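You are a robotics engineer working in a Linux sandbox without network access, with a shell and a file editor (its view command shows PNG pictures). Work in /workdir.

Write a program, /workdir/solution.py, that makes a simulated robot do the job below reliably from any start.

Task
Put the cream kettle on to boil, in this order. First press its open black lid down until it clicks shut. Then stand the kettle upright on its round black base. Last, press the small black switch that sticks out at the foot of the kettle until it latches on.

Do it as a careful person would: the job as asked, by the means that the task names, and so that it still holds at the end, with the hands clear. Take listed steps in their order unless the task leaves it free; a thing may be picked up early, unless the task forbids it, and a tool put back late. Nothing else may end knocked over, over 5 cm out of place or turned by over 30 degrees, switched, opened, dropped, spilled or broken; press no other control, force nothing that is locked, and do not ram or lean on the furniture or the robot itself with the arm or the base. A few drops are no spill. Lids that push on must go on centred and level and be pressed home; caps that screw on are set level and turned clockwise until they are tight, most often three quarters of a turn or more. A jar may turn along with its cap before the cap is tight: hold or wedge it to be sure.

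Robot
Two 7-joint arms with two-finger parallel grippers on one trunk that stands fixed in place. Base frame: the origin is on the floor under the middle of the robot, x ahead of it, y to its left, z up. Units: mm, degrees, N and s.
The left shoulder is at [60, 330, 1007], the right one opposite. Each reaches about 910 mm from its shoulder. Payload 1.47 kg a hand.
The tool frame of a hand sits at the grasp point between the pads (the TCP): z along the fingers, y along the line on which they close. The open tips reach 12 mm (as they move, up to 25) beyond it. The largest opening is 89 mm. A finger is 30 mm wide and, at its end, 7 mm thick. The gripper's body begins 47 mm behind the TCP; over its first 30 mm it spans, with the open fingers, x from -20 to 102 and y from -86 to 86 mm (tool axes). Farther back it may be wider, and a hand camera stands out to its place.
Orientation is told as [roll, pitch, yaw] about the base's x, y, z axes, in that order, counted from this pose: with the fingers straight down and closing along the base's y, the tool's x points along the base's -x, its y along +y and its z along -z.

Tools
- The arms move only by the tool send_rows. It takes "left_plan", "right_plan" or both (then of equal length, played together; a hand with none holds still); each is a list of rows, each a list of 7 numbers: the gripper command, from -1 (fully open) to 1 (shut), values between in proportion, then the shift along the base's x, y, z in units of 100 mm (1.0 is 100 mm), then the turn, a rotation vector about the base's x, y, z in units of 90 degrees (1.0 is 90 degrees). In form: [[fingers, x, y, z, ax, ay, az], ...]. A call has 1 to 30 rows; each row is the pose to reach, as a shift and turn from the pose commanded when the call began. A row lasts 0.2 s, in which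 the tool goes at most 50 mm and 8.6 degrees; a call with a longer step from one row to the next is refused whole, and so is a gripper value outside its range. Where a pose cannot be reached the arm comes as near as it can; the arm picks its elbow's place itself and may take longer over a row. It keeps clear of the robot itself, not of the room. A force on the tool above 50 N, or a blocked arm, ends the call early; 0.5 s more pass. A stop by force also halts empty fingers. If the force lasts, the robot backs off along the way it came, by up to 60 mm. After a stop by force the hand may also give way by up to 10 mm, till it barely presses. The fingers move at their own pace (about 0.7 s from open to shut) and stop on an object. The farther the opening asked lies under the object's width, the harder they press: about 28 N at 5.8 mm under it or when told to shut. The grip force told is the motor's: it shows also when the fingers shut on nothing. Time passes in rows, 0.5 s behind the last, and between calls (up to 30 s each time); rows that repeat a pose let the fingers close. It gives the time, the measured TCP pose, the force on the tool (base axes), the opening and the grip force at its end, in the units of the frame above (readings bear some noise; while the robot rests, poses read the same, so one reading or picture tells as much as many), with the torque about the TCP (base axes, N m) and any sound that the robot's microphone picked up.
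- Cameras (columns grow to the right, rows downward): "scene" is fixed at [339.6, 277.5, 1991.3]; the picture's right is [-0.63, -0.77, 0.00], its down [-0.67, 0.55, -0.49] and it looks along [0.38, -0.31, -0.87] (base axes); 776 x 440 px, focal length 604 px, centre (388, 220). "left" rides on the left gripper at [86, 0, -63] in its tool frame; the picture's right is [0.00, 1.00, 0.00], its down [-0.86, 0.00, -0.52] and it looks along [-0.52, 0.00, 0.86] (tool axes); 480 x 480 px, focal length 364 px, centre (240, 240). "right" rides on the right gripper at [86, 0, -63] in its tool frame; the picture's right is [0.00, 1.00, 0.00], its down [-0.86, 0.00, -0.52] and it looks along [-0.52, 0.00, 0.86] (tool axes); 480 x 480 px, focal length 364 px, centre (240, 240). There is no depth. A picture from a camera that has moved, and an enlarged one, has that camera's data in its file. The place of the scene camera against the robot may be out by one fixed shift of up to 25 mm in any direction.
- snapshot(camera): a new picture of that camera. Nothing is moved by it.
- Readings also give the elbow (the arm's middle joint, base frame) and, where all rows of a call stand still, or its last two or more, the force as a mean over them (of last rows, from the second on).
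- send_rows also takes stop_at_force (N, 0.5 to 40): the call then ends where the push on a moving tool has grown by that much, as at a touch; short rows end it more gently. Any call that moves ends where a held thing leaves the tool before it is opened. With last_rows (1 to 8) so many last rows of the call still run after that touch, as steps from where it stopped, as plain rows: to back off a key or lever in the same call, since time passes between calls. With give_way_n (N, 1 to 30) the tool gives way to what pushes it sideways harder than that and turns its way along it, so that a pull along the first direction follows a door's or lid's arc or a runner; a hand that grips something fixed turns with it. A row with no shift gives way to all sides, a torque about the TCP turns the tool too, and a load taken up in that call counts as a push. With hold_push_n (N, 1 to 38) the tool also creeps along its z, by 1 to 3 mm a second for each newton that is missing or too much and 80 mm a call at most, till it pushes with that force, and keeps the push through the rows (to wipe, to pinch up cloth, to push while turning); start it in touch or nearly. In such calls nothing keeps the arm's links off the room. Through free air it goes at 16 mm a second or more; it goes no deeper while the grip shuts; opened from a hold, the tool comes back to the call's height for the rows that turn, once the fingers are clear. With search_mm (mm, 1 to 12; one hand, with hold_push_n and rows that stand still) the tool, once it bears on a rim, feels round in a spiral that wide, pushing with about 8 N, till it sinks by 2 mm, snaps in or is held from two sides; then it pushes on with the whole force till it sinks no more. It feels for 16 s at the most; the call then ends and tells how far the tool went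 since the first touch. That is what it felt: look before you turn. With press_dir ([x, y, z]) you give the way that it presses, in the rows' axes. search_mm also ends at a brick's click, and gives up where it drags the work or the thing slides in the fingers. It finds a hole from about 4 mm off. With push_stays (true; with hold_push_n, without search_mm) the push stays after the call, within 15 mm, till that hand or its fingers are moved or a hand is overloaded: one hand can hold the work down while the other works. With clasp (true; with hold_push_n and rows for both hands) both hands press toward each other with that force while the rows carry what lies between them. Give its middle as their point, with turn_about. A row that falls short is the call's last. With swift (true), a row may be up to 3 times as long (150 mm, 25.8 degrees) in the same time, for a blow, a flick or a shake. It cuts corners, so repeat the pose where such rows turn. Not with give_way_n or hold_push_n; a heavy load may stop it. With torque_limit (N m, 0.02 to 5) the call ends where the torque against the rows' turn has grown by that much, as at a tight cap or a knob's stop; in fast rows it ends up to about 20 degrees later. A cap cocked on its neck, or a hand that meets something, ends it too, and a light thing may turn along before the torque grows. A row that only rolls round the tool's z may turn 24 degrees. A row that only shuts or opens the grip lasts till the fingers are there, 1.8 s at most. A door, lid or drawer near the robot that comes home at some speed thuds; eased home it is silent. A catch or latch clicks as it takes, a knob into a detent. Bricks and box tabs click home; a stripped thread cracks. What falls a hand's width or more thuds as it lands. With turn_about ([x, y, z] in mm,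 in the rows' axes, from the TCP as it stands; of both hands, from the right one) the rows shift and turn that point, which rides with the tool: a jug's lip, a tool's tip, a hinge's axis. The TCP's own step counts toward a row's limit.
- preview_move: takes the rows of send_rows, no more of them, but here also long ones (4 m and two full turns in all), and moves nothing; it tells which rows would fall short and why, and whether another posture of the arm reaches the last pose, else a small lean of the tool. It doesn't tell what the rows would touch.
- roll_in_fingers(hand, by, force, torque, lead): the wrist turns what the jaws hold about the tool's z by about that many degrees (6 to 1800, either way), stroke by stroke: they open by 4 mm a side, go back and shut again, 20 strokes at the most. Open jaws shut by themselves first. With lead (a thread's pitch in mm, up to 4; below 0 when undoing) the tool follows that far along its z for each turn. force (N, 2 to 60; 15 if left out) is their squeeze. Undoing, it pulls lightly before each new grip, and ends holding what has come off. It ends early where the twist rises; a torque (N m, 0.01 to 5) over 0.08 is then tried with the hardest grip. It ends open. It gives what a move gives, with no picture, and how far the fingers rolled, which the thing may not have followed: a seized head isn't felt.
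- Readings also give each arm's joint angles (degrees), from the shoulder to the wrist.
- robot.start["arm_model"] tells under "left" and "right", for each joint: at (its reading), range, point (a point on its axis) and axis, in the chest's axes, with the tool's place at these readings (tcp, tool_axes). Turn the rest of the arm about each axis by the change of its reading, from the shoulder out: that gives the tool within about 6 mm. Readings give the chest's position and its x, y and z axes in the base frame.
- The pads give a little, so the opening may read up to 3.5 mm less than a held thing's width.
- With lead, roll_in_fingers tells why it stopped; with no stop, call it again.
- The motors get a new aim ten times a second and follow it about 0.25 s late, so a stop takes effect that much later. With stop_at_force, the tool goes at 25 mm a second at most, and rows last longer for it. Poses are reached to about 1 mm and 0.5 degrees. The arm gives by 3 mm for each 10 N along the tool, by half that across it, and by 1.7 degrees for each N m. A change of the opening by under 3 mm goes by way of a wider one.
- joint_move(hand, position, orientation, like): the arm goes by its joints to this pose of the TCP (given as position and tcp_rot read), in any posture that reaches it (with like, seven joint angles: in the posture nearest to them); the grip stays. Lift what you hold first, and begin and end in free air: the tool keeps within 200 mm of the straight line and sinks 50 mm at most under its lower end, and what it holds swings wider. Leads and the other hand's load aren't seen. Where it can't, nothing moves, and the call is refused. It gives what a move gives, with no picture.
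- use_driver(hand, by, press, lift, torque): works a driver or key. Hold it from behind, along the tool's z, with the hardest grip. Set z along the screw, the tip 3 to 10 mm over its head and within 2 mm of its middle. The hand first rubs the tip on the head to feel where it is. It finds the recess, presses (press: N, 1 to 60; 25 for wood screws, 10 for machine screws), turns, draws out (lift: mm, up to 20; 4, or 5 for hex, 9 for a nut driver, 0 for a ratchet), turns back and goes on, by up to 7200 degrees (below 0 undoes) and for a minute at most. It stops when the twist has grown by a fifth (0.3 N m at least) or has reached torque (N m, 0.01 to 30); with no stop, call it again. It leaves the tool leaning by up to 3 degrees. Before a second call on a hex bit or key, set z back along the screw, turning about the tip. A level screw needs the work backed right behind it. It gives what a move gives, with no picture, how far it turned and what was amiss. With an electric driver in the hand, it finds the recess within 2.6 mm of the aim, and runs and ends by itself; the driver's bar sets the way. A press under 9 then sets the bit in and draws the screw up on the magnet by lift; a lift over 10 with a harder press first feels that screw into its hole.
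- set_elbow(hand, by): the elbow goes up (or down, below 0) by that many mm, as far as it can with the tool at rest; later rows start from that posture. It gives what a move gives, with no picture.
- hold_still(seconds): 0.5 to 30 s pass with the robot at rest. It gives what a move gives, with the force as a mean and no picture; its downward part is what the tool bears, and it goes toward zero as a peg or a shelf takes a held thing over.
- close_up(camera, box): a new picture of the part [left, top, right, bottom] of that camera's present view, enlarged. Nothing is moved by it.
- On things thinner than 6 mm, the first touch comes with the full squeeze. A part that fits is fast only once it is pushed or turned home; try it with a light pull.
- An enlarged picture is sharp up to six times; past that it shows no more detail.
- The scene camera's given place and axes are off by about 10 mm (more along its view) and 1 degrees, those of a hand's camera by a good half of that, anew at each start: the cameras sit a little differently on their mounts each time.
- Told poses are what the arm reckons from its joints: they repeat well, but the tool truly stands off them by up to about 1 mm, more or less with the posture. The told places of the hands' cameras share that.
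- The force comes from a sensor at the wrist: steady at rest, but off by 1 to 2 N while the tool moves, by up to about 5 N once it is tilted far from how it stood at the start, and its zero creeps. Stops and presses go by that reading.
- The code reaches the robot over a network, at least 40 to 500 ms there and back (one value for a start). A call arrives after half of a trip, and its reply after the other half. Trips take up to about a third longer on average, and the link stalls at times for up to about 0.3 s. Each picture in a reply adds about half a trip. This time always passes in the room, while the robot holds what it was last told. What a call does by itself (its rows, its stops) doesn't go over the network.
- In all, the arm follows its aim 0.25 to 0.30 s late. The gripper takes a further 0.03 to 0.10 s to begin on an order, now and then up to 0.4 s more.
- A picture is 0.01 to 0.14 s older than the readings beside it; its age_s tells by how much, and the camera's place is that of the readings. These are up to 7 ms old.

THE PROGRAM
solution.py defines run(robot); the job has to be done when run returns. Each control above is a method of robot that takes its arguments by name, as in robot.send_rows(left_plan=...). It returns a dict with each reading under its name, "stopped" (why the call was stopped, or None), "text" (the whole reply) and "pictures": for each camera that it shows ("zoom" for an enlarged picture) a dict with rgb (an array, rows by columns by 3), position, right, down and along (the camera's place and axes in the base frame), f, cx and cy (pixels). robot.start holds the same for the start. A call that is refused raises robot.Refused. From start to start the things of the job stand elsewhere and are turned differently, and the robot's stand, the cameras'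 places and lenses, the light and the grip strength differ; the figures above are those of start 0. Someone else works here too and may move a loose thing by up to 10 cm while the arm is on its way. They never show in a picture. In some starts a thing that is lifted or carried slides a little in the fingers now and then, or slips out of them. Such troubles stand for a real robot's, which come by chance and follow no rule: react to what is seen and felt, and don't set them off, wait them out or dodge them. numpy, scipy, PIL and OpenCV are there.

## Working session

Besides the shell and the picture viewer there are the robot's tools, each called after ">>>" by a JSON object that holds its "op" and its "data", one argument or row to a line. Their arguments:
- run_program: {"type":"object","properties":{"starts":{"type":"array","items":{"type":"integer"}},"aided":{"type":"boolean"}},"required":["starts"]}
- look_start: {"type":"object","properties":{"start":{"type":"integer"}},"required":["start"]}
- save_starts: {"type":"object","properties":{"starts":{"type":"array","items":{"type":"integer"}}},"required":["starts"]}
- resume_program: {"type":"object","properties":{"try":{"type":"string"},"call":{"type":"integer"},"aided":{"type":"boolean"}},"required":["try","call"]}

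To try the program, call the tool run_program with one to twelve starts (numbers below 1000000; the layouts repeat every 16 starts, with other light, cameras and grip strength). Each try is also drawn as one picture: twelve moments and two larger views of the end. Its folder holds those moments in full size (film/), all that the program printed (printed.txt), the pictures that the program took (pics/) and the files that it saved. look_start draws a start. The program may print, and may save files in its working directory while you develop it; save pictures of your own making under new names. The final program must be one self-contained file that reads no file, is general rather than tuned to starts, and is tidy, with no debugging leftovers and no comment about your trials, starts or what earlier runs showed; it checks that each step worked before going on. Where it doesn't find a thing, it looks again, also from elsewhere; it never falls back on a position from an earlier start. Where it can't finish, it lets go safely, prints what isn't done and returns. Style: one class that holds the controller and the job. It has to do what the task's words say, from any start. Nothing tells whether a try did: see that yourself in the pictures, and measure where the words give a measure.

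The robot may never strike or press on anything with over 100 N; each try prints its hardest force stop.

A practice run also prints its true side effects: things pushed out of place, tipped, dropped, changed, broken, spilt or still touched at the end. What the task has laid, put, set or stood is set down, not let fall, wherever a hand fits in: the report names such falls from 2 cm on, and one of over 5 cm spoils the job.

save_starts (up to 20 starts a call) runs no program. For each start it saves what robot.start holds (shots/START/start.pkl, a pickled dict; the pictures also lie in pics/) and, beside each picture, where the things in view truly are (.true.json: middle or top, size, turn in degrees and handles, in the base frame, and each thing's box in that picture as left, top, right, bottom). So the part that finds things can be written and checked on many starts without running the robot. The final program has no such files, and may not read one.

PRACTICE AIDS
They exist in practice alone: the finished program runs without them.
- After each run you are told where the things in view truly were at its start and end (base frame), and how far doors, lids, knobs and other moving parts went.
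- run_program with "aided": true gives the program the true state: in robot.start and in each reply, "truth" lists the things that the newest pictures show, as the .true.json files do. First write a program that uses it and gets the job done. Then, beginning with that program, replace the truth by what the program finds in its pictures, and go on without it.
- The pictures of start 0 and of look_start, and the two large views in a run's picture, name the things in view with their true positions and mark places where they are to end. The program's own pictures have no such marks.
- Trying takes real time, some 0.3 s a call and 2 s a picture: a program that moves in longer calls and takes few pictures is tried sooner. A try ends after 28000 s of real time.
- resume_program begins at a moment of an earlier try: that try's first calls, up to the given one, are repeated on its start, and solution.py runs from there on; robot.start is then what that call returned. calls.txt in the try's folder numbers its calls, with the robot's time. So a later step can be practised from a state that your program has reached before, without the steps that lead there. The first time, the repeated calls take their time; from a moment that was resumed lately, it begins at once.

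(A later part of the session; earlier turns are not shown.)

```bash
cd /workdir/dev; sed -n 900,1500p sol.py
```

```text
            if gain > 8 and on_counter and self.kettle_gap(between([kettle, end], 30, 10)) > 10:
                gains.append((gain, motion))
        for tool in tools if gains else ():
            entry = between(self.shove_path(tool, outward, np.eye(4))[:2], 15, 10)
            if (clearance(kettle_frames(kettle), hand_balls(entry, 0)).min() > 9 and
                    clearance(kettle_frames(np.eye(4)), placed_balls(tool, palm_balls(0))) > 6):
                for (gain, motion), hand in product(gains, HANDS):
                    path = self.shove_path(tool, outward, motion)
                    stretch = self.stretch(hand, path).max()
                    cost = (0.15 * norm(path[2, :3, 3] - path[-3, :3, 3]) + max(stretch - 580, 0)
                            + 0.2 * tool[2, 3] + 15 * abs(tool[:3, 2] @ outward) - gain)
                    if stretch < FULL_STRETCH:
                        yield cost, hand, path, (tool, outward, motion)

    def shove_path(self, tool, outward, motion):
        kettles = self.kettle() @ between([np.eye(4), motion], 40, 10)
        before, after = kettles[[0, -1]] @ moved(tool, 16 * outward)
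        return np.array([backed(before, 90), before, *(kettles @ tool), after, backed(after, 90)])

    def awkwardness(self, kettle):
        """How badly a kettle in this frame stands for the right hand's grip."""
        tool = kettle @ straddle(-77, 20)
        sideways = wrapped(bearing(tool[:3, 2]) - bearing(tool[:3, 3] - self.shoulder("right")))
        stretch = self.stretch("right", np.array([tool, backed(tool, 110)])).max()
        return max(stretch - 570, 0) + 1.5 * max(abs(sideways) - 20, 0)

    def switch_on(self):
        plan = self.choose("the switch", 0, self.switch_options())
        self.get_ready(plan, 0)
        hand, path = plan.hand, self.switch_path(*plan.choice)
        self.way_out = (hand, 25 * Z, 110)
        self.creep(hand, path[:2])
        self.confirm()
        self.clicked = False
        self.follow(hand, self.switch_path(*plan.choice)[1:], stride=2.5, stop_at_force=12)
        self.follow(hand, [moved(self.tool(hand), 25 * Z)], stride=10)
        self.withdraw()
        self.look()
        if not self.switched_on():
            raise RuntimeError("the switch has not latched")

    def switch_options(self):
        inward = self.belief[KETTLE][5] + SWITCH_SIDE + 180
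        for hand, offset, pitch in product(HANDS, range(-75, 76, 15), (30, 42, 55)):
            path = self.switch_path(inward + offset, pitch)
            others = thing_frames(self.belief)
            del others["switch"]
            gap = clearance(others, hand_balls(between(path, 15, 10), 0)).min()
            if gap > 7:
                stretch = self.stretch(hand, path).max()
                cost = 0.5 * abs(offset) + abs(pitch - 42) + max(stretch - 590, 0) - min(gap, 20)
                yield cost, hand, path, (inward + offset, pitch)

    def switch_path(self, heading, pitch):
        paddle = place(kettle_frames(self.kettle())["switch"], [PADDLE_TOP])[0]
        touch = on_fingertip(aim(paddle, heading, pitch))
        above = moved(touch, 18 * Z)
        return np.array([backed(above, 80), above, moved(touch, -17 * Z)])

    def get_ready(self, plan, width, loaded=False):
        """Post the other hand as a lookout, go to the path's start and check nothing has moved."""
        self.watch(OTHER[plan.hand], plan)
        self.set_width(plan.hand, min(width, self.width[plan.hand]))
        self.travel(plan.hand, plan.track[0], plan.path[0])
        self.set_width(plan.hand, width)
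        self.trim_elbow(plan.hand, plan.path, loaded)
        self.free_force[plan.hand] += self.force(plan.hand)
        self.confirm()

    def confirm(self, tolerance=12):
        marks = [(0, 0, 100), (124, 0, 100)]
        before, base, lid = place(self.kettle(), marks), self.base(), self.belief[LID]
        self.look()
        if norm(place(self.kettle(), marks) - before, axis=1).max() > tolerance:
            raise RuntimeError("the kettle is no longer where it was")
        if abs(self.belief[LID] - lid) > 20:
            raise RuntimeError("the lid is not as it seemed")
        if norm(self.base() - base) > 15:
            raise RuntimeError("the base is no longer where it was")

    def withdraw(self):
        """Take the hand out of where it worked, giving way to whatever it catches on."""
        if self.way_out is None:
            return
        (hand, shift, back), self.way_out = self.way_out, None
        goal = moved(backed(self.tool(hand), back), shift)
        for _ in range(6):
            if not self.follow(hand, [goal], stride=5, stop_at_force=3.5):
                return
            push, way = self.force(hand), self.tool(hand)[:3, 2]
            if norm(push) > 2:
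                aside = 5 * unit(push - (push @ way) * way)
                self.follow(hand, [moved(self.tool(hand), aside)])
                goal = moved(goal, aside)
        self.way_out = (hand, difference(self.tool(hand), goal)[0], 0)
        raise RuntimeError(f"the {hand} hand is caught")

    # Seeing.

    def kettle(self):
        return thing_frames(self.belief)["body"]

    def base(self):
        return np.array([*self.belief[BASE], COUNTER])

    def off_base(self):
        return norm(self.belief[KETTLE][:2] - self.belief[BASE])

    @staticmethod
    def as_numbers(kettle):
        axis = kettle[:3, 2]
        lean = unit(np.cross(Z, axis)) * np.degrees(np.arccos(min(axis[2], 1)))
        return [*kettle[:3, 3], *lean[:2], bearing((frame(turn=-lean) @ kettle)[:3, 0])]

    def view(self, camera):
        picture = self.robot.snapshot(camera=camera)["pictures"][camera]
        at = np.eye(4)
        at[:3] = np.column_stack([picture[key] for key in ("right", "down", "along", "position")])
        wide_open = camera in HANDS and self.readings[camera + "_width"] > OPEN - 0.7
        return View(camera, picture["rgb"], at, picture["f"], (picture["cx"], picture["cy"]),
                    np.vstack([self.robot_balls(hand) for hand in HANDS]),
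                    {"fingers": self.tool(camera)} if wide_open else {})

    def survey(self):
        """Look for kettle, base and mug from high up, from several places; tells if it worked."""
        for lookout in LOOKOUTS:
            for hand, (eye, target) in lookout.items():
                goal = looking(eye, target)
                cost, track = self.best_track(hand, [goal], OPEN)
                if np.isfinite(cost):
                    self.travel(hand, track[0], goal)
                    self.set_width(hand, OPEN)
            views = [self.view(camera) for camera in self.cameras]
            fit = self.find_base(views, self.find_kettle(views, self.belief).belief)
            fit = self.find_lid(views, fit)
            if min(kettle_agreement(fit), agreement(fit, ["lid"]), agreement(fit, ["base"])) > 0.5:
                self.belief, self.covariance = fit.belief, fit.covariance
                self.found = self.sure = True
                if "scene" not in self.cameras:
                    self.add_scene_camera(views)
                self.find_mug(views)
                if self.off_base() > CLEAR_OF_BASE:
                    lines = [line_on_dish(view, self.belief) for view in views]
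                    self.cord_on_dish = sorted(lines)[-2] > 0.06
                if self.mug is not None:
                    break
        return self.sure

    def add_scene_camera(self, views):
        scene, offsets = self.view("scene"), np.arange(-72, 73, 6)
        kettle, yaw = self.belief[KETTLE][:3], self.belief[KETTLE][5]
        fits = []
        for _, *spot, _ in search([scene], self.belief, kettle_pattern(self.belief[LID]),
                                  kettle + grid(offsets, offsets, 0), [yaw])[:2]:
            belief = self.belief.copy()
            belief[MOUNT["scene"]][:3] = (kettle - spot) @ scene.frame[:3, :3]
            fits.append(self.refine([*views, scene], belief, (25, 14, 7, 3)))
        fit = max(fits, key=lambda each: agreement(each, WIRES, ["scene"]))
        if agreement(fit, WIRES, ["scene"]) > 0.6:
            self.belief, self.covariance = fit.belief, fit.covariance
            self.cameras.append("scene")
            views.append(scene)

    def look(self):
        """Update the belief from new pictures, searching for whatever is not where it was."""
        views = [self.view(camera) for camera in self.cameras]
        belief = self.belief.copy()
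        if self.grip is not None:
            belief[KETTLE] = self.as_numbers(self.tool("right") @ self.grip)
        fit = self.refine(views, belief, (16, 7, 3))
        if kettle_agreement(fit) < 0.7:
            fit = max(fit, self.refine(views, belief, (35, 20, 12, 6, 3)), key=kettle_agreement)
        if kettle_agreement(fit) < 0.6:
            fit = max(fit, self.find_kettle(views, belief), key=kettle_agreement)
        fit = self.find_lid(views, fit)
        base_in_sight = sum(n for (_, part), (_, n) in fit.tally.items() if part == "base") > 40
        if base_in_sight and agreement(fit, ["base"]) < 0.45:
            fit = max(fit, self.find_base(views, fit.belief), key=lambda f: agreement(f, ["base"]))
        if kettle_agreement(fit) < 0.5:
            self.sure = False
            raise RuntimeError("the kettle is lost from sight")
        self.belief[KETTLE] = fit.belief[KETTLE]
        if self.grip is not None:
            self.grip = inv(self.tool("right")) @ self.kettle()
        self.sure = not base_in_sight or agreement(fit, ["base"]) > 0.35
        if not self.sure:
            raise RuntimeError("the base is lost from sight")
        self.belief, self.covariance, self.found = fit.belief, fit.covariance, True
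        self.find_mug(views)

    def refine(self, views, belief, reaches, base_spread=3):
        """Fit the outlines, trusting the past for the cameras but hardly for the things."""
        belief, covariance = belief.copy(), self.covariance.copy()
        spread = [15, 15, 10, 5, 5, 12, 3, 7]
        belief[LID], belief[SWITCH] = LID_OPEN * (belief[LID] > 40), SWITCH_ON / 2
        if self.grip is None and norm(belief[KETTLE][:2] - belief[BASE]) > CLEAR_OF_BASE:
            belief[KETTLE][2:5], spread[2:5] = (COUNTER, 0, 0), (0.4, 0.1, 0.1)
            belief[SWITCH] = 0
        loose = slice(KETTLE.start, BASE.start)
        covariance[loose] = covariance[:, loose] = 0
        drift = 3 * ([0.3] * 3 + [0.04] * 3) + spread + [base_spread] * 2
        return fit_outlines(views, belief, covariance + np.diag(np.square(drift)), reaches)

    def find_kettle(self, views, belief):
        guesses = [(*row, lid) for lid in (0, LID_OPEN) for row in
                   search(views, belief, kettle_pattern(lid), COUNTER_SPOTS, range(-180, 180, 12))]
        guesses = [(*belief[KETTLE][[0, 1, 5]], belief[LID])] * self.found + [
            (x, y, yaw, lid) for _, x, y, _, yaw, lid in sorted(guesses, reverse=True)[:5]]
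        fits = []
        for x, y, yaw, lid in guesses:
            guess = belief.copy()
            guess[KETTLE], guess[LID] = (*resting((x, y), belief[BASE]), yaw), lid
            fits.append(self.refine(views, guess, (25, 14, 7, 3)))
            if kettle_agreement(fits[-1]) > 0.75:
                break
        return max(fits, key=kettle_agreement)

    def find_lid(self, views, fit):
        """Tell open from shut, bearing in mind that the dark mouth looks much like a shut lid."""
        if agreement(fit, ["lid"]) > 0.6 and (fit.belief[LID] > 40 or self.lid_pressed):
            return fit
        guess = fit.belief.copy()
        guess[LID] = LID_OPEN - guess[LID]
        return max(fit, self.refine(views, guess, (10, 5, 3)),
                   key=lambda each: agreement(each, ["lid"]) + 0.12 * (each.belief[LID] > 40))

    def find_base(self, views, belief):
        """Try where the counter shows black, and then places where the kettle would cover it."""
        kettle = placed_balls(thing_frames(belief)["body"], KETTLE_BALLS)
        guesses = search(views, belief, BASE_PATTERN, COUNTER_SPOTS, known=[kettle])[:3, 1:3]
        covered = belief[KETTLE][:2] + [(0, 0), *ring(35, 0, 6)[1:, :2]]
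        fits = []
        for spot in [*guesses, *covered]:
            guess = belief.copy()
            guess[BASE] = spot
            fits.append(self.refine(views, guess, (25, 12, 6, 3), base_spread=20))
            if agreement(fits[-1], ["base"]) > 0.7:
                break
        return max(fits, key=lambda fit: agreement(fit, ["base"]))

    def find_mug(self, views):
        """Note where the mug stands if that fits clearly better than where it stood."""
        kettle = placed_balls(self.kettle(), KETTLE_BALLS)
        seek = partial(search, views, self.belief, known=[kettle])
        score, *spot, _ = seek(MUG_PATTERN[:1], COUNTER_SPOTS)[0]
        before = 0 if self.mug is None else seek(MUG_PATTERN[:1], self.mug[None, :3, 3])[0, 0]
        if score > max(before, 0) + 0.45:
            around = spot + grid(range(-12, 13, 3), range(-12, 13, 3), 0)
            _, *spot, yaw = seek(MUG_PATTERN, around, range(0, 360, 10))[0]
            self.mug = upright(spot, yaw)

    def watch(self, hand, plan):
        """Put the idle hand where it sees the planned work from above, clear of the other arm."""
        working = self.arm_balls(plan.hand, plan.track[::4], OPEN).reshape(-1, 5)
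        working = np.vstack([working, self.robot_balls(plan.hand)])
        target = self.kettle()[:3, 3] + 110 * Z
        post = (430, 1.7 * self.shoulder(hand)[1], 0)
        for distance, offset, rise in product((520, 600, 700), (0, -20, 20), (45, 55)):
            way = aim(target, bearing(target - post) + offset, rise)
            goal = looking(backed(way, distance)[:3, 3], target)
            cost, track = self.best_track(hand, [goal], OPEN)
            if (np.isfinite(cost) and goal[2, 3] > COUNTER + 340
                    and self.ball_gap(self.arm_balls(hand, track[0], OPEN), working) > 50):
                if norm(goal[:3, 3] - self.tool(hand)[:3, 3]) > 40:
                    self.travel(hand, track[0], goal)
                self.set_width(hand, OPEN)
                return
        raise RuntimeError("there is no room for the idle hand")

    # The arms' model and planning.

    def arm_model(self, hand):
        model = self.readings["arm_model"][hand]
        chest, tool = np.eye(4), np.eye(4)
        chest[:3] = np.column_stack([*self.readings["chest axes"], self.readings["chest position"]])
        tool[:3] = np.column_stack([*model["tool_axes"], model["tcp"]])
        points, axes = place(chest, model["point"]), unit(np.array(model["axis"]) @ chest[:3, :3].T)
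        twists = np.zeros((7, 4, 4))
        twists[:, :3, :3] = np.cross(np.eye(3), axes[:, None])
        twists[:, :3, 3] = np.cross(points, axes)
        low, high = np.transpose(model["range"]) + [[4], [-4]]
        low[3], high[3], low[5], high[5] = 24, 160, -70, 135
        return dict(at=np.array(model["at"]), points=points, axes=axes, twists=twists,
< truncated lines 284-295 >
...[]
        for joint in range(7):
            at = at @ turns[..., joint, :, :]
            points.append(at[..., :3, :3] @ arm["points"][joint] + at[..., :3, 3])
            axes.append(at[..., :3, :3] @ arm["axes"][joint])
        return np.stack(points, -2), np.stack(axes, -2), at @ arm["tool"]

    def slopes(self, hand, joints):
        """How the tool shifts and turns with each joint; a turn counts as its arc at 300 mm."""
        points, axes, tool = self.chain(hand, joints)
        return np.concatenate([np.cross(axes, tool[..., None, :3, 3] - points), 300 * axes], -1)

    def solve(self, hand, joints, goal, rounds):
        """Joint angles that reach the goal by the least motion, and by how much they miss it."""
        arm = self.arms[hand]
        for _ in range(rounds):
            shift, turn = difference(self.chain(hand, joints)[2], goal)
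            miss = np.concatenate([shift, 300 * np.radians(turn)], -1)
            slopes = self.slopes(hand, joints)
            square = np.swapaxes(slopes, -1, -2) @ slopes + 30 * np.eye(6)
            step = np.degrees(slopes @ np.linalg.solve(square, miss[..., None]))[..., 0]
            step /= np.maximum(np.abs(step).max(-1, keepdims=True) / 20, 1)
            joints = np.clip(joints + step, arm["low"], arm["high"])
        return joints, norm(miss, axis=-1)

    def trace(self, hand, joints, steps):
        """The joint angles at each step that rows through them lead to, and the greatest miss."""
        track, misses = [], []
        for step in steps:
            joints, miss = self.solve(hand, joints, step, 4)
            track.append(joints)
            misses.append(miss)
        return np.array(track), np.max(misses, axis=0)

    def elbow_height(self, hand, joints):
        return self.chain(hand, joints)[0][..., 3, 2]

    def shoulder_torque(self, hand, joints):
        """What the shoulder has to bear, in N m, from the arm's weight and the held kettle's."""
        points, axes, tool = self.chain(hand, joints)
        kettle = tool @ inv(straddle(-70, 20))
        masses = [(points[..., 3, :], 3.6), (points[..., 5, :], 1.9),
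                  (backed(tool, 167)[..., :3, 3], 2.45), (kettle[..., :3, 3], 1.41)]
        moment = sum(mass * (spot - points[..., 1, :]) for spot, mass in masses)
        return 9.81e-3 * np.abs((np.cross(moment, Z) * axes[..., 1, :]).sum(-1))

    def stretch(self, hand, tools):
        """The least distance from shoulder to wrist with which the tool can be in these frames."""
        way = tools[..., :3, 3] - 247 * tools[..., :3, 2] - self.shoulder(hand)
        along = (way * tools[..., :3, 2]).sum(-1)
        return np.hypot(along, np.sqrt((way ** 2).sum(-1) - along ** 2) - 76)

    def link_balls(self, hand, joints):
        points, axes, _ = self.chain(hand, joints)
        shoulder, elbow, wrist = points[..., 1, :], points[..., 3, :], points[..., 5, :]
        balls = [(shoulder + share * (elbow - shoulder), 62) for share in (0, 0.35, 0.7, 1)]
        balls += [(wrist - back * axes[..., 4, :], radius)
                  for back, radius in ((60, 52), (110, 52), (170, 47), (230, 47), (290, 50))]
        balls += [(wrist + side * axes[..., 5, :], 47) for side in (-28, 28)]
        return np.stack([np.insert(middle, (3, 3), (radius, 0), -1) for middle, radius in balls], -2)

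    def arm_balls(self, hand, joints, width):
        hand_part = hand_balls(self.chain(hand, joints)[2], width)
        return np.concatenate([self.link_balls(hand, joints), hand_part], -2)

    def robot_balls(self, hand):
        width = np.clip(self.readings[hand + "_width"], 0, OPEN)
        return np.vstack([self.link_balls(hand, self.joints(hand)),
                          hand_balls(self.tool(hand), width)])

    @staticmethod
    def ball_gap(these, those):
        these, those = these[these[:, 3] > 8], those[those[:, 3] > 8]
        apart = norm(these[:, None, :3] - those[:, :3], axis=-1)
        return (apart - these[:, None, 3] - those[:, 3]).min()

    def room_gap(self, balls, apart_from=()):
        """How far these balls keep from the counter and from what stands, or may stand, on it."""
        counter = to_box(balls[..., :3], (1400, 0, 0), (1000, 2000, COUNTER)) - balls[..., 3]
        if not self.found:
            anything = to_box(balls[..., :3], (1480, 0, 0), (1000, 2000, COUNTER + 320))
            return np.minimum(counter, anything - balls[..., 3]).min(-1)
        return np.minimum(counter.min(-1), self.thing_gap(balls, apart_from))

    def thing_gap(self, balls, apart_from):
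        frames = {part: at for part, at in dict(thing_frames(self.belief), mug=self.mug).items()
                  if part not in apart_from and at is not None}
        return clearance(frames, balls) if frames else np.full(balls.shape[:-2], np.inf)

    def kettle_gap(self, kettles, with_base=True):
        balls = placed_balls(kettles, KETTLE_BALLS)
        return self.thing_gap(balls, KETTLE_PARTS if with_base else WORK_PARTS).min()

    def in_reach(self, hand, tools, width):
        return (self.stretch(hand, tools).max() < FULL_STRETCH
                and self.room_gap(hand_balls(tools, width), WORK_PARTS).min() > 8)

    def rate(self, hand, joints, path, loaded):
        """From each posture: the track along the path, and its cost, infinite if it is unsafe."""
        arm = self.arms[hand]
        track, miss = self.trace(hand, joints, between(path, 30, 8))
        links = self.link_balls(hand, track)
        gap = self.room_gap(links, KETTLE_PARTS).min(0)
        if self.grip is None:
            gap = np.minimum(gap, self.room_gap(links[0]))
        spare = np.minimum(track - arm["low"], arm["high"] - track).min((0, 2))
        agility = np.linalg.svd(self.slopes(hand, track), compute_uv=False)[..., -1].min(0)
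        reserve = SHOULDER_TORQUE - loaded * self.shoulder_torque(hand, track).max(0)
        cost = (np.maximum(70 - gap, 0) ** 2 / 10 + 4 * np.maximum(25 - spare, 0)
                + 4 * np.maximum(60 - agility, 0) + 40 * np.maximum(4 - reserve, 0))
        cost[(miss > 2) | (gap < 15) | (spare < 2) | (agility < 15) | (reserve < 0)] = np.inf
        return track, cost

    def best_track(self, hand, path, width, loaded=False):
        """The cost and the joint angles of the best way for the arm to follow the path."""
        steps = between(path, 45, 12)
        if not self.in_reach(hand, steps, width):
            return np.inf, None
        now, toward = self.joints(hand), bearing(steps[0, :3, 3] - self.shoulder(hand))
        seeds = self.random.uniform((toward - 70, -20, -70, 50, -130, 0, -130),
                                    (toward + 70, 80, 70, 140, 130, 80, 130), (48, 7))
        joints = self.solve(hand, np.vstack([now, seeds]), steps[0], 30)[0]
        track, cost = self.rate(hand, joints, path, loaded)
        cost += (0.3 * norm(track[0] - now, axis=1) + 0.2 * norm(track - HOME, axis=2).mean(0)
                 + 0.2 * (1300 - self.elbow_height(hand, track[0])))
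        return cost.min(), track[:, cost.argmin()]

    def choose(self, what, width, options, loaded=False):
        plan = self.best_plan(width, options, loaded)
        if plan is None:
            raise RuntimeError(f"no hand can get at {what}")
        return plan

    def best_plan(self, width, options, loaded=False):
        """Of the options that look best and that an arm can follow, the one best followed."""
        plans = []
        for cost, hand, path, choice in sorted(options, key=lambda option: option[0])[:40]:
            effort, track = self.best_track(hand, path, width, loaded)
            if np.isfinite(effort):
                plans.append((cost + 0.2 * effort, Plan(hand, path, track, choice)))
            if len(plans) == 6:
                break
        return min(plans, key=lambda entry: entry[0])[1] if plans else None

    def swivels(self, hand):
        """The present posture, and those that raising or lowering the elbow leads to."""
        found = [self.joints(hand)]
        tool = self.chain(hand, found[0])[2]
        for sign in (-1, 1):
            joints = found[0]
            for _ in range(14):
                idle = np.linalg.svd(self.slopes(hand, joints).T)[2][-1]
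                trials = self.solve(hand, joints + np.outer((-8, 8), idle), tool, 3)[0]
                rises = sign * (self.elbow_height(hand, trials) - self.elbow_height(hand, joints))
                joints = trials[rises.argmax()]
                gap = self.room_gap(self.link_balls(hand, joints), KETTLE_PARTS)
                if rises.max() < 3 or gap < 15:
                    break
                found.append(joints)
        return np.array(found)

    def vias(self, hand, joints):
        """Postures near this one with more room: with the tool raised, and the best of a sample."""
        arm, tool = self.arms[hand], self.chain(hand, joints)[2]
        raised = [self.solve(hand, joints, moved(tool, shift), 15)[0]
                  for shift in ((-60, 0, 190), (-160, 0, 120), (-120, 0, 320))]
        sample = np.clip(self.random.normal(joints, 22, (80, 7)), arm["low"], arm["high"])
        swept = self.arm_balls(hand, np.linspace(joints, sample, 5)[1:], self.width[hand])
        room = (self.room_gap(swept) / np.arange(1, 5)[:, None]).min(0)
        return [*raised, *sample[np.argsort(-room)[:3]]]

    def route(self, hand, posture):
        """Postures on a clear way to this one, with a detour where the direct way is blocked."""
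        now, other = self.joints(hand), self.robot_balls(OTHER[hand])
        ups, downs = self.vias(hand, now), self.vias(hand, posture)
        pairs = list(product(ups, downs))
        for detour in [(), *zip(downs[:3]), *zip(ups[:3]), *pairs,
                       *((up, HOME, down) for up, down in pairs)]:
            corners = [now, *detour, posture]
            stops = np.vstack([now] + [np.linspace(a, b, int(np.abs(b - a).max() / 40) + 2)[1:]
                                       for a, b in zip(corners, corners[1:])])
            passed = np.linspace(stops[:-1], stops[1:], 9, axis=1).reshape(-1, 7)
            swept = self.arm_balls(hand, passed, self.width[hand])
            gaps = np.minimum(self.room_gap(swept), [self.ball_gap(b, other) for b in swept])
            margins = np.minimum(35, np.minimum(gaps[0] - 3 + np.arange(len(gaps)),
                                                gaps[-1] - 3 + np.arange(len(gaps))[::-1]))
            if (gaps > margins).all():
                return stops[1:]
        raise RuntimeError(f"the {hand} arm has no clear way")

    # Moving.

    def call(self, control, **arguments):
        reply = getattr(self.robot, control)(**arguments)
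        self.readings.update(reply)
        lines = reply["text"].splitlines()
        self.clicked |= any("heard" in line and "click" in line for line in lines)
        if any("leant on something" in line for line in lines):
            raise RuntimeError("an arm touched something")
        return reply

    def joints(self, hand):
        return np.array(self.readings[hand + "_joint angles"], float)

    def force(self, hand):
        """The force on the tool, counted from what was last read in free air."""
        return self.readings[hand + "_ft_force"] - self.free_force[hand]

    def tool(self, hand):
        turn = Rotation.from_euler("xyz", self.readings[hand + "_tcp_rot"], degrees=True)
        at = frame(self.readings[hand + "_position"], turn.as_rotvec(degrees=True))
        return at @ frame(turn=180 * Y)

    def send(self, hand, tools, **guard):
        """One row for each frame; tells whether the call was stopped."""
        shift, turn = difference(self.tool(hand), np.asarray(tools))
        fingers = np.full(len(tools), 1 - 2 * self.width[hand] / OPEN)
        rows = np.column_stack([fingers, shift / 100, turn / 90]).tolist()
        reply = self.call("send_rows", **{hand + "_plan": rows}, **guard)
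        if "out of reach" in reply["text"] and norm(self.tool(hand)[:3, 3] - tools[-1][:3, 3]) > 3:
            raise RuntimeError(f"the {hand} hand fell short")
        return bool(reply["stopped"])

    def follow(self, hand, tools, stride=20, swing=6, **guard):
        """Go through the frames along straight lines; tells whether the hand was stopped."""
        steps = between([self.tool(hand), *tools], stride, swing)[1:]
        return any(self.send(hand, steps[i:i + 30], **guard) for i in range(0, len(steps), 30))

    def creep(self, hand, tools):
        if self.follow(hand, tools, stride=5, stop_at_force=4):
            raise RuntimeError(f"the {hand} hand touched something on its way in")

    def set_width(self, hand, width):
        if abs(width - self.width[hand]) > 1:
            self.width[hand] = width
            self.send(hand, [self.tool(hand)] * 3)

    def travel(self, hand, posture, goal):
        """Go through free air to the goal, planning anew when the arm strays from the route."""
        self.withdraw()
        for _ in range(6):
            stops = self.route(hand, posture)
            for joints in stops[:-1]:
                self.leg(hand, joints, self.chain(hand, joints)[2])
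                if np.abs(self.joints(hand) - joints).max() > 25:
                    break
            else:
                self.leg(hand, posture, goal)
                return
        raise RuntimeError(f"the {hand} arm does not take the posture")

    def leg(self, hand, joints, tool):
        """Move to a posture nearby: by rows where they lead there, else by the joints."""
        tools = [*self.chain(hand, np.linspace(self.joints(hand), joints, 6)[1:-1])[2], tool]
        track, miss = self.trace(hand, self.joints(hand), tools)
        if miss < 3 and np.abs(track[-1] - joints).max() < 15:
            stopped = self.follow(hand, tools, stride=35, swing=8)
        else:
            turn = Rotation.from_matrix((tool @ frame(turn=180 * Y))[:3, :3])
            stopped = self.call("joint_move", hand=hand, position=tool[:3, 3].tolist(),
                                orientation=turn.as_euler("xyz", degrees=True).tolist(),
                                like=joints.tolist())["stopped"]
        if stopped:
            raise RuntimeError(f"the {hand} arm was stopped on its way")

    def trim_elbow(self, hand, path, loaded=False):
        """Raise or lower the elbow to where the arm can best follow the path."""
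        for _ in range(3):
            postures = self.swivels(hand)
            rises = self.elbow_height(hand, postures) - self.elbow_height(hand, postures[0])
            cost = self.rate(hand, postures, [self.tool(hand), *path], loaded)[1]
            best = np.argmin(cost + 0.15 * np.abs(rises) + 12 * (rises != 0))
            if best == 0:
                break
            self.call("set_elbow", hand=hand, by=float(rises[best]))
        if np.isinf(cost[best]):
            raise RuntimeError(f"the {hand} arm cannot follow its path safely")


def run(robot):
    KettleJob(robot).run()
```

```bash
cd /workdir/dev; sed -n 1178,1200p sol.py; cat t.py; cat off.py; cat wrap.py; cat mk.sh; cat sm.py; cat lg.sh; cat ed.py
```

```text
        twists[:, :3, :3] = np.cross(np.eye(3), axes[:, None])
        twists[:, :3, 3] = np.cross(points, axes)
        low, high = np.transpose(model["range"]) + [[4], [-4]]
        low[3], high[3], low[5], high[5] = 24, 160, -70, 135
        return dict(at=np.array(model["at"]), points=points, axes=axes, twists=twists,
                    tool=chest @ tool, low=low, high=high)

    def shoulder(self, hand):
        return self.arms[hand]["points"][1]

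    def chain(self, hand, joints):
        """The joints' points and axes, and the tool's frame, at these joint angles."""
        arm = self.arms[hand]
        angles = np.radians(joints - arm["at"])[..., None, None]
        twists = arm["twists"]
        turns = np.eye(4) + np.sin(angles) * twists + (1 - np.cos(angles)) * (twists @ twists)
        at, points, axes = np.eye(4), [], []
        for joint in range(7):
            at = at @ turns[..., joint, :, :]
            points.append(at[..., :3, :3] @ arm["points"][joint] + at[..., :3, 3])
            axes.append(at[..., :3, :3] @ arm["axes"][joint])
        return np.stack(points, -2), np.stack(axes, -2), at @ arm["tool"]

from off import *
np.set_printoptions(suppress=True,precision=1,linewidth=200)
j=job(3); f=sorted(glob.glob('../runs/038_start877779/look_*.pkl'))[-1]; v,b,a,l=pickle.load(open(f,'rb')); j.belief=a; print(a[18:])
inward=a[KETTLE][5]+SWITCH_SIDE+180
for off in range(-75,76,15):
  s=f'{inward+off:.0f}'
  for pitch in (20,30,42,55,68):
    p=j.switch_path(inward+off,pitch); o=thing_frames(j.belief); del o['switch']
    g=clearance(o,hand_balls(between(p,15,10),0)).min(); m=clearance({'mug':j.mug},hand_balls(between(p,15,10),0)).min()
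    s+=f' | p{pitch} g{g:.0f} m{m:.0f} '+''.join(h[0] for h in HANDS if np.isfinite(j.best_track(h,p,0)[0]))
  print(s)
"""offline: plan on the true places of the 16 layouts"""
import sys,time,pickle,json,glob
from sol import *
class Fake:
    Refused=KeyError
def job(n):
    f=Fake(); f.start=pickle.load(open(f'../shots/{n}/start.pkl','rb')); j=KettleJob(f)
    T={}
    for p in glob.glob(f'../shots/{n}/pics/*.true.json'):
        for t in json.load(open(p))['things']: T[t['name']]=t
    k=T['kettle']; a=np.radians(k['yaw']); b=T['kettle base']; b=b.get('top') or b['centre']
    j.belief[KETTLE]=[k['centre'][0]-31.5*np.cos(a),k['centre'][1]-31.5*np.sin(a),910,0,0,k['yaw']]; j.belief[BASE]=b[:2]; j.found=j.sure=True
    j.mug=upright((*MUG.get(n,(594,-288)),910),70)
    j.cord_on_dish=n in(7,13)
    return j
MUG={13:(594,-238),3:(644,-288),8:(644,-288),4:(594,-338),12:(594,-338)}
def ql(j,p): return 'gap %.0f ag %.0f tq %.1f' % (j.room_gap(j.link_balls(p.hand, p.track), KETTLE_PARTS).min(), np.linalg.svd(j.slopes(p.hand, p.track), compute_uv=False)[..., -1].min(), j.shoulder_torque(p.hand, p.track).max())
if __name__=='__main__':
  for n in map(int,sys.argv[1:]):
    j=job(n); t=time.time(); s=f"{n} {j.belief[KETTLE][[0,1,5]].round()}"
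    p=j.choose('lid',0,j.lid_options()); s+=f" lid {p.hand[0]}"; j.belief[LID]=0
    while j.base_too_far():
        j.pulls.append(np.zeros(3))
        try: q=j.choose('b',0,j.pull_options())
        except RuntimeError: s+=' NOPULL'; continue
        d=q.path[2,:3,3]-q.path[1,:3,3]
        if j.cord_on_dish: w=np.array([-.84,.545,0]); d=w*(d@w)
        j.pulls[-1]=d; j.belief[BASE]+=d[:2]; s+=f" | pull {np.round(q.choice)} {d[:2].round()} {ql(j,q)[:-8]}"
    for i in range(4):
        p=j.best_plan(80,j.carry_options(True),True)
        q=None if p else j.best_plan(0,j.shove_options())
        if not q: s+='' if p else ' HARD'; p=p or j.choose('h',80,j.carry_options(),True); break
        else:
            j.belief[KETTLE]=j.as_numbers(j.kettle()@q.choice[2]); s+=f" | shove {q.hand[0]} {j.belief[KETTLE][[0,1,5]].round()}"
    g,h=p.choice; skew=wrapped(bearing(g[:3,2])-180); st=j.stretch('right',j.chain('right',p.track)[2])
    s+=f" | skew {skew:.0f} p {-np.degrees(np.arcsin(g[2,2])):.0f} h {h:.0f} str {st.max():.0f} q {p.track[0].round()} {p.track[-4].round()} {ql(j,p)}"
    j.belief[KETTLE]=[*j.belief[BASE],927,0,0,h-180-skew]
    p=j.choose('sw',0,j.switch_options()); s+=f" sw {np.round(p.choice)} {ql(j,p)[:-8]} {time.time()-t:.0f}s"
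    print(' '.join(s.replace('. ',' ').replace('.]',']').split()).replace('[ ','['),flush=True)


import pickle, time, sys
np.set_printoptions(suppress=True, precision=1, linewidth=220)
_print = print
def _s(*a):
    with open('log.txt', 'a') as f: f.write(' '.join(' '.join(str(x) for x in a).split()).replace('[ ','[').replace(' ]',']') + '\n')
def print(*a): _print(*a); _s(*a)
class Logged(KettleJob):
    n = 0; nl = 0; truth = None; views = []; T = {}; fits = []
    def call(self, control, **a):
        if control == 'joint_move': j0 = self.joints(a['hand'])
        try: r = super().call(control, **a)
        except self.robot.Refused as e:
            _s('  REFUSED', control, e); raise
        except RuntimeError as e:
            self.n += 1; _s('  LEANT', self.n, control, [l for l in self.readings['text'].splitlines() if 'leant' in l]); raise
        self.n += 1
        h = a.get('hand') or ('left' if 'left_plan' in a else 'right')
        extra = [l[:75] for l in r['text'].split('\n') if not l.startswith(('left_', 'right_', 'chest', 'time', 'left joints', 'right joints', 'stops so')) and l.strip()]
        if control == 'joint_move':
            d = np.abs(self.joints(h) - a['like']).max()
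            e = norm(self.chain(h, np.array(a['like']))[0][3] - self.chain(h, self.joints(h))[0][3])
            if d > 8 or extra: _s('  jm', self.n, h[0], 'off', round(d), 'elbow', round(e), 'from', j0.round(), 'want', np.round(a['like']), 'got', self.joints(h).round(), extra)
        else:
            f = sys._getframe(1)
            while f.f_code.co_name in ('send', 'follow', '<genexpr>', 'creep'): f = f.f_back
            if f.f_code.co_name != 'leg' or extra: _s(' ', self.n, f.f_code.co_name, h[0], 't', r['time'], self.tool(h)[:3, 3].round(), 'F', r[h + '_ft_force'], 'w', r[h + '_width'], r[h + '_finger_force'], (self.quality(h, self.joints(h)[None]) if self.grip is not None or control == 'set_elbow' else ''), a.get('by', ''), extra or '')
        return r
    def view(self, camera):
        snap = self.robot.snapshot; me = self
        class R:
            def snapshot(s, camera):
                o = snap(camera=camera); me.n += 1
                for t in o.get('truth', []): me.T[t['name']] = t
                return o
        if camera == 'left': self.T = {}; self.views = []
        r, self.robot = self.robot, R()
        try: v = super().view(camera)
        finally: self.robot = r
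        self.views.append(v)
        return v
    def refine(self, *a, **k):
        f = super().refine(*a, **k); self.fits.append(f); return f
    def report(self, tag):
        T = self.T; s = ''
        if all(k in T for k in ('kettle', 'kettle lid', 'kettle switch')):
            A = np.array([[31.5, 0, 98], [124.2, 0, 113], [61, 0, 199], [36, -62.4, 22]]); B = np.array([T['kettle']['centre'], T['kettle']['handles'][0], T['kettle lid']['pivot'], T['kettle switch']['pivot']])
            R = Rotation.align_vectors(B - B.mean(0), A - A.mean(0))[0]; t = np.array(self.as_numbers(frame(B.mean(0) - R.apply(A.mean(0)), R.as_rotvec(degrees=True))))
            d = self.belief[KETTLE] - t; d[5] = wrapped(d[5]); s = f"err {d} true {T['kettle lid']['now']} {T['kettle switch']['now']}"
        if 'kettle base' in T:
            b = T['kettle base']; s += f" dB {self.belief[BASE] - (b.get('top') or b['centre'])[:2]}"
        f = [x for x in self.fits if x.belief is self.belief] or self.fits[-1:]
        _s(tag, self.nl, 'K', self.belief[KETTLE], self.belief[24:26], 'off', round(self.off_base(), 1), 'ag', *['%.2f' % agreement(f[0], p) for p in (KETTLE_PARTS, ['handle'], ['lid'], ['switch'], ['base'])], 'fits', len(self.fits), s, 'mug', None if self.mug is None else np.round([*self.mug[:2, 3], bearing(self.mug[:3, 0])]))
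    def logged(self, tag, fn):
        self.fits = []; before = (self.belief.copy(), self.covariance.copy(), None if self.grip is None else self.tool('right') @ self.grip)
        try: return fn()
        finally:
            if self.fits:
                self.report(tag)
                pickle.dump(([tuple(v) for v in self.views], before, self.belief, self.fits[-1].belief), open(f'look_{self.nl:02d}.pkl', 'wb')); self.nl += 1
    def quality(self, h, track):
        return 'gap %.0f agil %.0f tq %.1f' % (self.room_gap(self.link_balls(h, track), KETTLE_PARTS).min(), np.linalg.svd(self.slopes(h, track), compute_uv=False)[..., -1].min(), self.shoulder_torque(h, track).max())
    def route(self, hand, posture):
        try: return super().route(hand, posture)
        except RuntimeError:
            _s('NOROUTE', hand, self.joints(hand), posture, self.joints(OTHER[hand]), self.width); raise
    def look(self): self.logged('LOOK', super().look)
    def survey(self):
        r = self.logged('SURVEY', super().survey); _s('cams', self.cameras, 'base', self.belief[BASE], 'cord', self.cord_on_dish, [round(100 * line_on_dish(v, self.belief)) for v in self.views]); return r
    def best_plan(self, width, options, loaded=False):
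        p = super().best_plan(width, options, loaded)
        if p is None: _s('PLAN none'); return p
        c = p.choice
        if loaded: c = (round(wrapped(bearing(c[0][:3, 2]) - 180)), round(-np.degrees(np.arcsin(c[0][2, 2]))), round(c[1]))
        elif np.ndim(c[0]): c = np.array(self.as_numbers(self.kettle() @ c[2]))
        f = sys._getframe(1); f = f.f_back if f.f_code.co_name == 'choose' else f
        _s('PLAN', f.f_code.co_name, p.hand, np.round(c), p.track[0].round(), p.track[-4].round(), self.quality(p.hand, p.track)); return p
def run(robot):
    Logged(robot).run()
#!/bin/bash
cd /workdir && cat dev/sol.py dev/wrap.py > solution.py && python -c "import ast;ast.parse(open('solution.py').read())" && echo ok
"""sm.py RUN : one line per try from the logs"""
import sys,glob,re,numpy as np
for d in sorted(glob.glob(f'../runs/{sys.argv[1]}_*')):
    log=open(d+'/log.txt').read(); L=[l for l in log.split('\n') if l.startswith(('LOOK','SURVEY'))]
    num=lambda s: np.array(s.split(),float)
    E=np.array([num(m) for m in re.findall(r'err \[([^]]*)\]',log)] or [np.zeros(6)]); ag=np.array([num(re.search(r' ag (.*) fits',l)[1]) for l in L])
    K=num(re.search(r'K \[([^]]*)\]',L[-1])[1]); off=re.search(r'off (\S+)',L[-1])[1]
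    cams=re.search(r'cams \[(.*?)\].*cord (.*)',log)
    print(d[8:],'L%d'%(int(d.split('start')[1])%16),cams[1].count(',')+1,'cams',cams[2],'looks',len(L),'err %.1f'%np.abs(E[:,:3]).max(),'minag %.2f %.2f'%(ag[:,0].min(),ag[:,1].min()),'end off',off,'z',K[2],'lean %.1f'%np.hypot(*K[3:5]),'shoves',len(re.findall(r'\d shove',log))//3,'glides',log.count(' glide '),'held',sorted(set(round(float(x)) for x in re.findall(r'glide .* w (\S+)',log))),re.findall('Setback.*',log)[:3] or '')
#!/bin/bash
# lg.sh run_dir [from-pattern] : compact log
sed 's/\. / /g; s/\.\]/]/g; s/ mug .*//; s/ dB .*//; s/, / /g; s/the force on the tool changed by as much.*/force/; s/ true -.*//; s/ w \([0-9.]*\) [0-9.]*/ w \1/' /workdir/runs/$1/log.txt | awk -v pat="${2:-.}" '$0~pat{p=1} p' | cut -c1-${3:-170}
def sub(f,*pairs):
    s=open(f).read()
    for a,b in zip(pairs[::2],pairs[1::2]):
        assert s.count(a)==1,(s.count(a),a)
        s=s.replace(a,b)
    open(f,'w').write(s)
```

```bash
cd /workdir; ls runs | tail -12; ls runs/038_start877779; cat runs/038_start877779/printed.txt; nproc; cat dev/mc.py
```

```text
037_start17014
037_start18005
037_start19004
037_start5044
038_start100014
038_start211117
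038_start322228
038_start433335
038_start544446
038_start655561
038_start766672
038_start877779
calls.txt
film
film.png
log.txt
look_00.pkl
look_01.pkl
look_02.pkl
look_03.pkl
look_04.pkl
look_05.pkl
look_06.pkl
look_07.pkl
look_08.pkl
look_09.pkl
look_10.pkl
look_11.pkl
look_12.pkl
look_13.pkl
look_14.pkl
look_15.pkl
look_16.pkl
look_17.pkl
look_18.pkl
pics
printed.txt
solution.py
Setback: no hand can get at the switch
Setback: no hand can get at the switch
Setback: no hand can get at the switch
Setback: no hand can get at the switch
Not done: switching it on
2
"""mc.py seed n: random kettle poses, ideal shoves with a trailing handle"""
from off import *
def desc(q):
    t=q.choice[0]; return f"{q.hand[0]}"+(f"(z{t[2,3]:.0f} h{bearing(t[:3,2]):.0f} p{-np.degrees(np.arcsin(t[2,2])):.0f} r{t[2,1]:.0f})" if norm(q.choice[2][:3,3])<1 else '')
def sim(j):
    s=f"{j.belief[KETTLE][[0,1,5]].round()}"; j.belief[LID]=0
    for i in range(6):
        p=j.best_plan(80,j.carry_options(True),True)
        q=None if p else j.best_plan(0,j.shove_options())
        if not q:
            if p: return s+' OK'
            return s+(' HARD' if j.best_plan(80,j.carry_options(),True) else ' FAIL')
        m=q.choice[2]; j.belief[KETTLE]=j.as_numbers(j.kettle()@m)
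        j.belief[KETTLE][5]+=0.1*norm(m[:3,3])*np.sin(np.radians(bearing(-m[:3,3])))
        s+=f" {desc(q)} {j.belief[KETTLE][[0,1,5]].round()}"
    return s+' LOOP'
def show(s): print(' '.join(s.replace('. ',' ').replace('.]',']').split()).replace('[ ','['),flush=True)
if sys.argv[1]=='L':
    for n in map(int,sys.argv[2:]): t=time.time(); show(f'{n} '+sim(job(n))+f' {time.time()-t:.0f}s')
else:
  r=np.random.default_rng(int(sys.argv[1]))
  for i in range(int(sys.argv[2])):
    n=r.choice([0,1,2,3,4,5,6,8,9,10,12,14]); j=job(n); a=r.uniform(0,6.28); j.belief[KETTLE][:2]+=r.uniform(40,100)*np.array([np.cos(a),np.sin(a)]); j.belief[KETTLE][5]+=r.uniform(-25,25)
    j.belief[KETTLE][0]=max(j.belief[KETTLE][0],590)
    if j.off_base()<200: continue
    t=time.time(); show(f'{n} '+sim(j)+f' {time.time()-t:.0f}s')
```

View /workdir/runs/038_start877779/film.png

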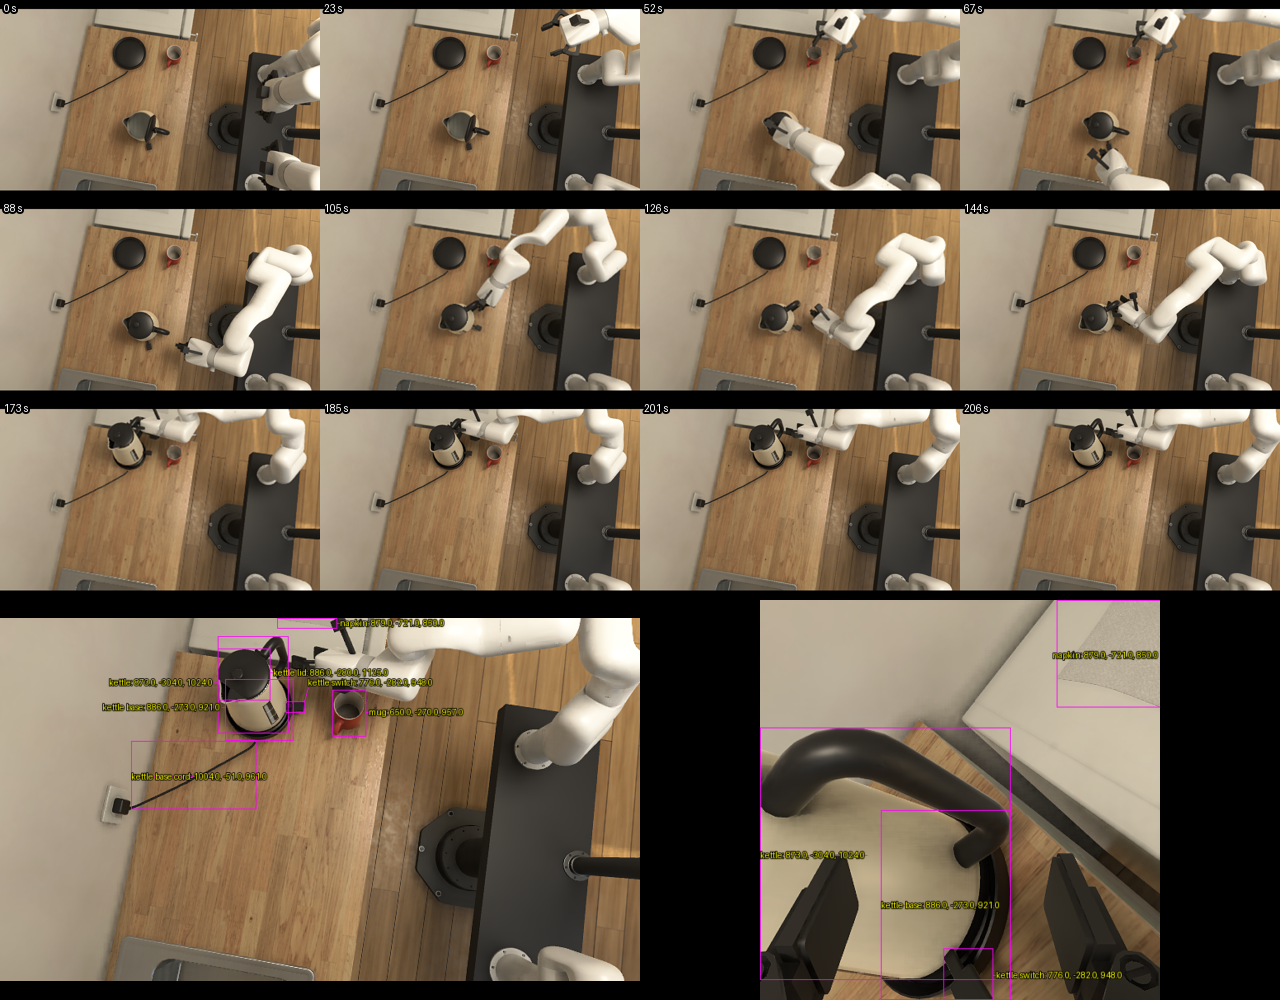

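```bash
cd /workdir/dev; python t.py; grep -h "PLAN switch" ../runs/03[4-8]*/log.txt | cut -c1-150 | tail -30
```

```text
[ 887.5 -277.7  926.3   -0.    -0.  -117.2   -0.3    1.1  885.8 -275.1]
-72 | p20 g16 m7  | p30 g14 m5  | p42 g6 m13  | p55 g-3 m13  | p68 g-13 m16 
-57 | p20 g17 m-20  | p30 g16 m-18  | p42 g16 m4  | p55 g13 m9 r | p68 g0 m18 
-42 | p20 g17 m-38  | p30 g17 m-23  | p42 g16 m-13  | p55 g7 m5  | p68 g-7 m20 r
-27 | p20 g18 m-44  | p30 g18 m-36  | p42 g16 m-23  | p55 g2 m0  | p68 g-20 m21 r
-12 | p20 g19 m-50  | p30 g18 m-41  | p42 g16 m-31  | p55 g-1 m-7  | p68 g-31 m15 r
3 | p20 g20 m-67  | p30 g19 m-56  | p42 g16 m-31  | p55 g-3 m-7  | p68 g-35 m14 r
18 | p20 g19 m-50  | p30 g18 m-38  | p42 g16 m-31  | p55 g-1 m-7  | p68 g-31 m15 r
33 | p20 g18 m-41  | p30 g18 m-32  | p42 g16 m-13  | p55 g2 m2  | p68 g-21 m22 r
48 | p20 g17 m-13  | p30 g17 m-15  | p42 g16 m-6  | p55 g7 m5  | p68 g-7 m19 r
63 | p20 g17 m1  | p30 g16 m2  | p42 g16 m5  | p55 g13 m10 r | p68 g0 m18 
78 | p20 g3 m19 r | p30 g3 m17 r | p42 g3 m14  | p55 g-3 m14  | p68 g-13 m16 
PLAN switch_on right [-31. 42.] [18. 25. 6. 85. -54. 51. 82.] [16. 31. 4. 81. -55. 47. 82.] gap 70 agil 91 tq 44.0
PLAN switch_on right [-8. 42.] [48. 34. -33. 83. -16. 27. 45.] [42. 42. -30. 74. -12. 26. 43.] gap 57 agil 78 tq 45.7
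PLAN switch_on right [27. 42.] [54. 26. -52. 98. 68. 32. -64.] [48. 35. -47. 90. 75. 33. -65.] gap 41 agil 84 tq 37.9
PLAN switch_on right [-7. 42.] [-13. 39. 53. 80. -78. 50. 71.] [-8. 48. 49. 71. -81. 49. 69.] gap 44 agil 83 tq 43.5
PLAN switch_on right [-15. 30.] [-107. -56. 110. 88. 20. 18. 38.] [-118. -60. 116. 78. 21. 18. 38.] gap 65 agil 87 tq 41.9
PLAN switch_on right [-0. 30.] [77. 60. -71. 86. 55. 16. 3.] [67. 66. -67. 74. 55. 17. 5.] gap 63 agil 69 tq 42.8
PLAN switch_on right [32. 42.] [44. 27. -58. 97. 75. 48. -80.] [40. 35. -53. 91. 81. 48. -80.] gap 46 agil 103 tq 36.2
PLAN switch_on right [-11. 42.] [-1. 8. 21. 111. -57. 30. 73.] [-1. 17. 19. 105. -64. 28. 77.] gap 71 agil 75 tq 36.8
PLAN switch_on right [-32. 42.] [12. 26. 14. 84. -58. 54. 84.] [11. 32. 12. 80. -60. 50. 84.] gap 71 agil 92 tq 44.0
PLAN switch_on right [7. 42.] [13. 31. -30. 71. -138. -39. 143.] [10. 42. -29. 60. -135. -40. 144.] gap 121 agil 38 tq 43.3
PLAN switch_on right [-13. 42.] [45. 37. -34. 78. -14. 30. 47.] [38. 46. -31. 69. -10. 29. 45.] gap 73 agil 70 tq 46.7
PLAN switch_on right [69. 30.] [-53. 55. 62. 69. 14. 65. -86.] [-49. 57. 61. 71. 14. 59. -86.] gap 98 agil 70 tq 37.6
PLAN switch_on right [-8. 30.] [74. 61. -73. 89. 57. 16. 3.] [63. 67. -69. 77. 58. 17. 5.] gap 54 agil 69 tq 41.4
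PLAN switch_on right [9. 42.] [13. 17. 8. 103. -40. 17. 45.] [14. 26. 7. 95. -42. 15. 46.] gap 67 agil 61 tq 42.2
PLAN switch_on right [-17. 30.] [-106. -62. 105. 84. 29. 23. 35.] [-116. -66. 110. 74. 30. 23. 36.] gap 65 agil 81 tq 41.9
PLAN switch_on right [-40. 42.] [-6. 33. 40. 79. -72. 69. 91.] [-6. 39. 38. 76. -75. 66. 91.] gap 83 agil 90 tq 42.3
PLAN switch_on right [-8. 42.] [1. 34. 33. 79. -66. 44. 70.] [3. 43. 31. 70. -68. 43. 68.] gap 49 agil 78 tq 45.9
PLAN switch_on right [-8. 42.] [-4. 36. 41. 78. -71. 47. 71.] [-1. 45. 38. 69. -73. 46. 69.] gap 48 agil 79 tq 45.3
PLAN switch_on right [70. 30.] [-49. 52. 53. 67. 22. 68. -90.] [-45. 53. 53. 69. 22. 61. -90.] gap 103 agil 68 tq 39.0
PLAN switch_on right [10. 42.] [3. 17. 19. 103. -45. 17. 47.] [6. 27. 16. 95. -49. 17. 49.] gap 63 agil 60 tq 41.4
PLAN switch_on right [-11. 42.] [-125. -40. 131. 82. 7. 27. 32.] [-133. -48. 136. 73. 10. 26. 30.] gap 57 agil 78 tq 44.5
PLAN switch_on right [-2. 42.] [61. 46. -64. 86. 52. 27. -12.] [52. 53. -58. 76. 54. 27. -12.] gap 62 agil 79 tq 41.7
PLAN switch_on right [-5. 42.] [69. 45. -71. 94. 53. 26. -11.] [59. 51. -63. 86. 56. 25. -12.] gap 56 agil 80 tq 37.7
PLAN switch_on right [-5. 42.] [75. 34. -62. 100. 14. 20. 23.] [63. 40. -53. 92. 18. 18. 20.] gap 79 agil 101 tq 37.6
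PLAN switch_on right [-6. 30.] [64. 40. -48. 87. -29. 16. 67.] [54. 48. -42. 76. -25. 16. 64.] gap 71 agil 76 tq 45.5
PLAN switch_on right [-6. 42.] [68. 44. -70. 94. 50. 25. -9.] [58. 50. -62. 86. 53. 24. -10.] gap 56 agil 81 tq 37.9
PLAN switch_on right [-13. 30.] [66. 44. -59. 90. -11. 14. 56.] [55. 51. -52. 80. -8. 14. 54.] gap 57 agil 86 tq 43.2
PLAN switch_on right [3. 42.] [74. 33. -63. 102. 36. 17. -5.] [62. 39. -53. 94. 41. 16. -8.] gap 66 agil 77 tq 37.2
PLAN switch_on right [-19. 42.] [-7. 12. 31. 106. -61. 41. 82.] [-6. 20. 29. 101. -68. 40. 85.] gap 81 agil 96 tq 36.4
PLAN switch_on right [34. 42.] [33. 23. -44. 96. 69. 45. -79.] [30. 32. -41. 90. 75. 44. -80.] gap 45 agil 99 tq 38.6
```

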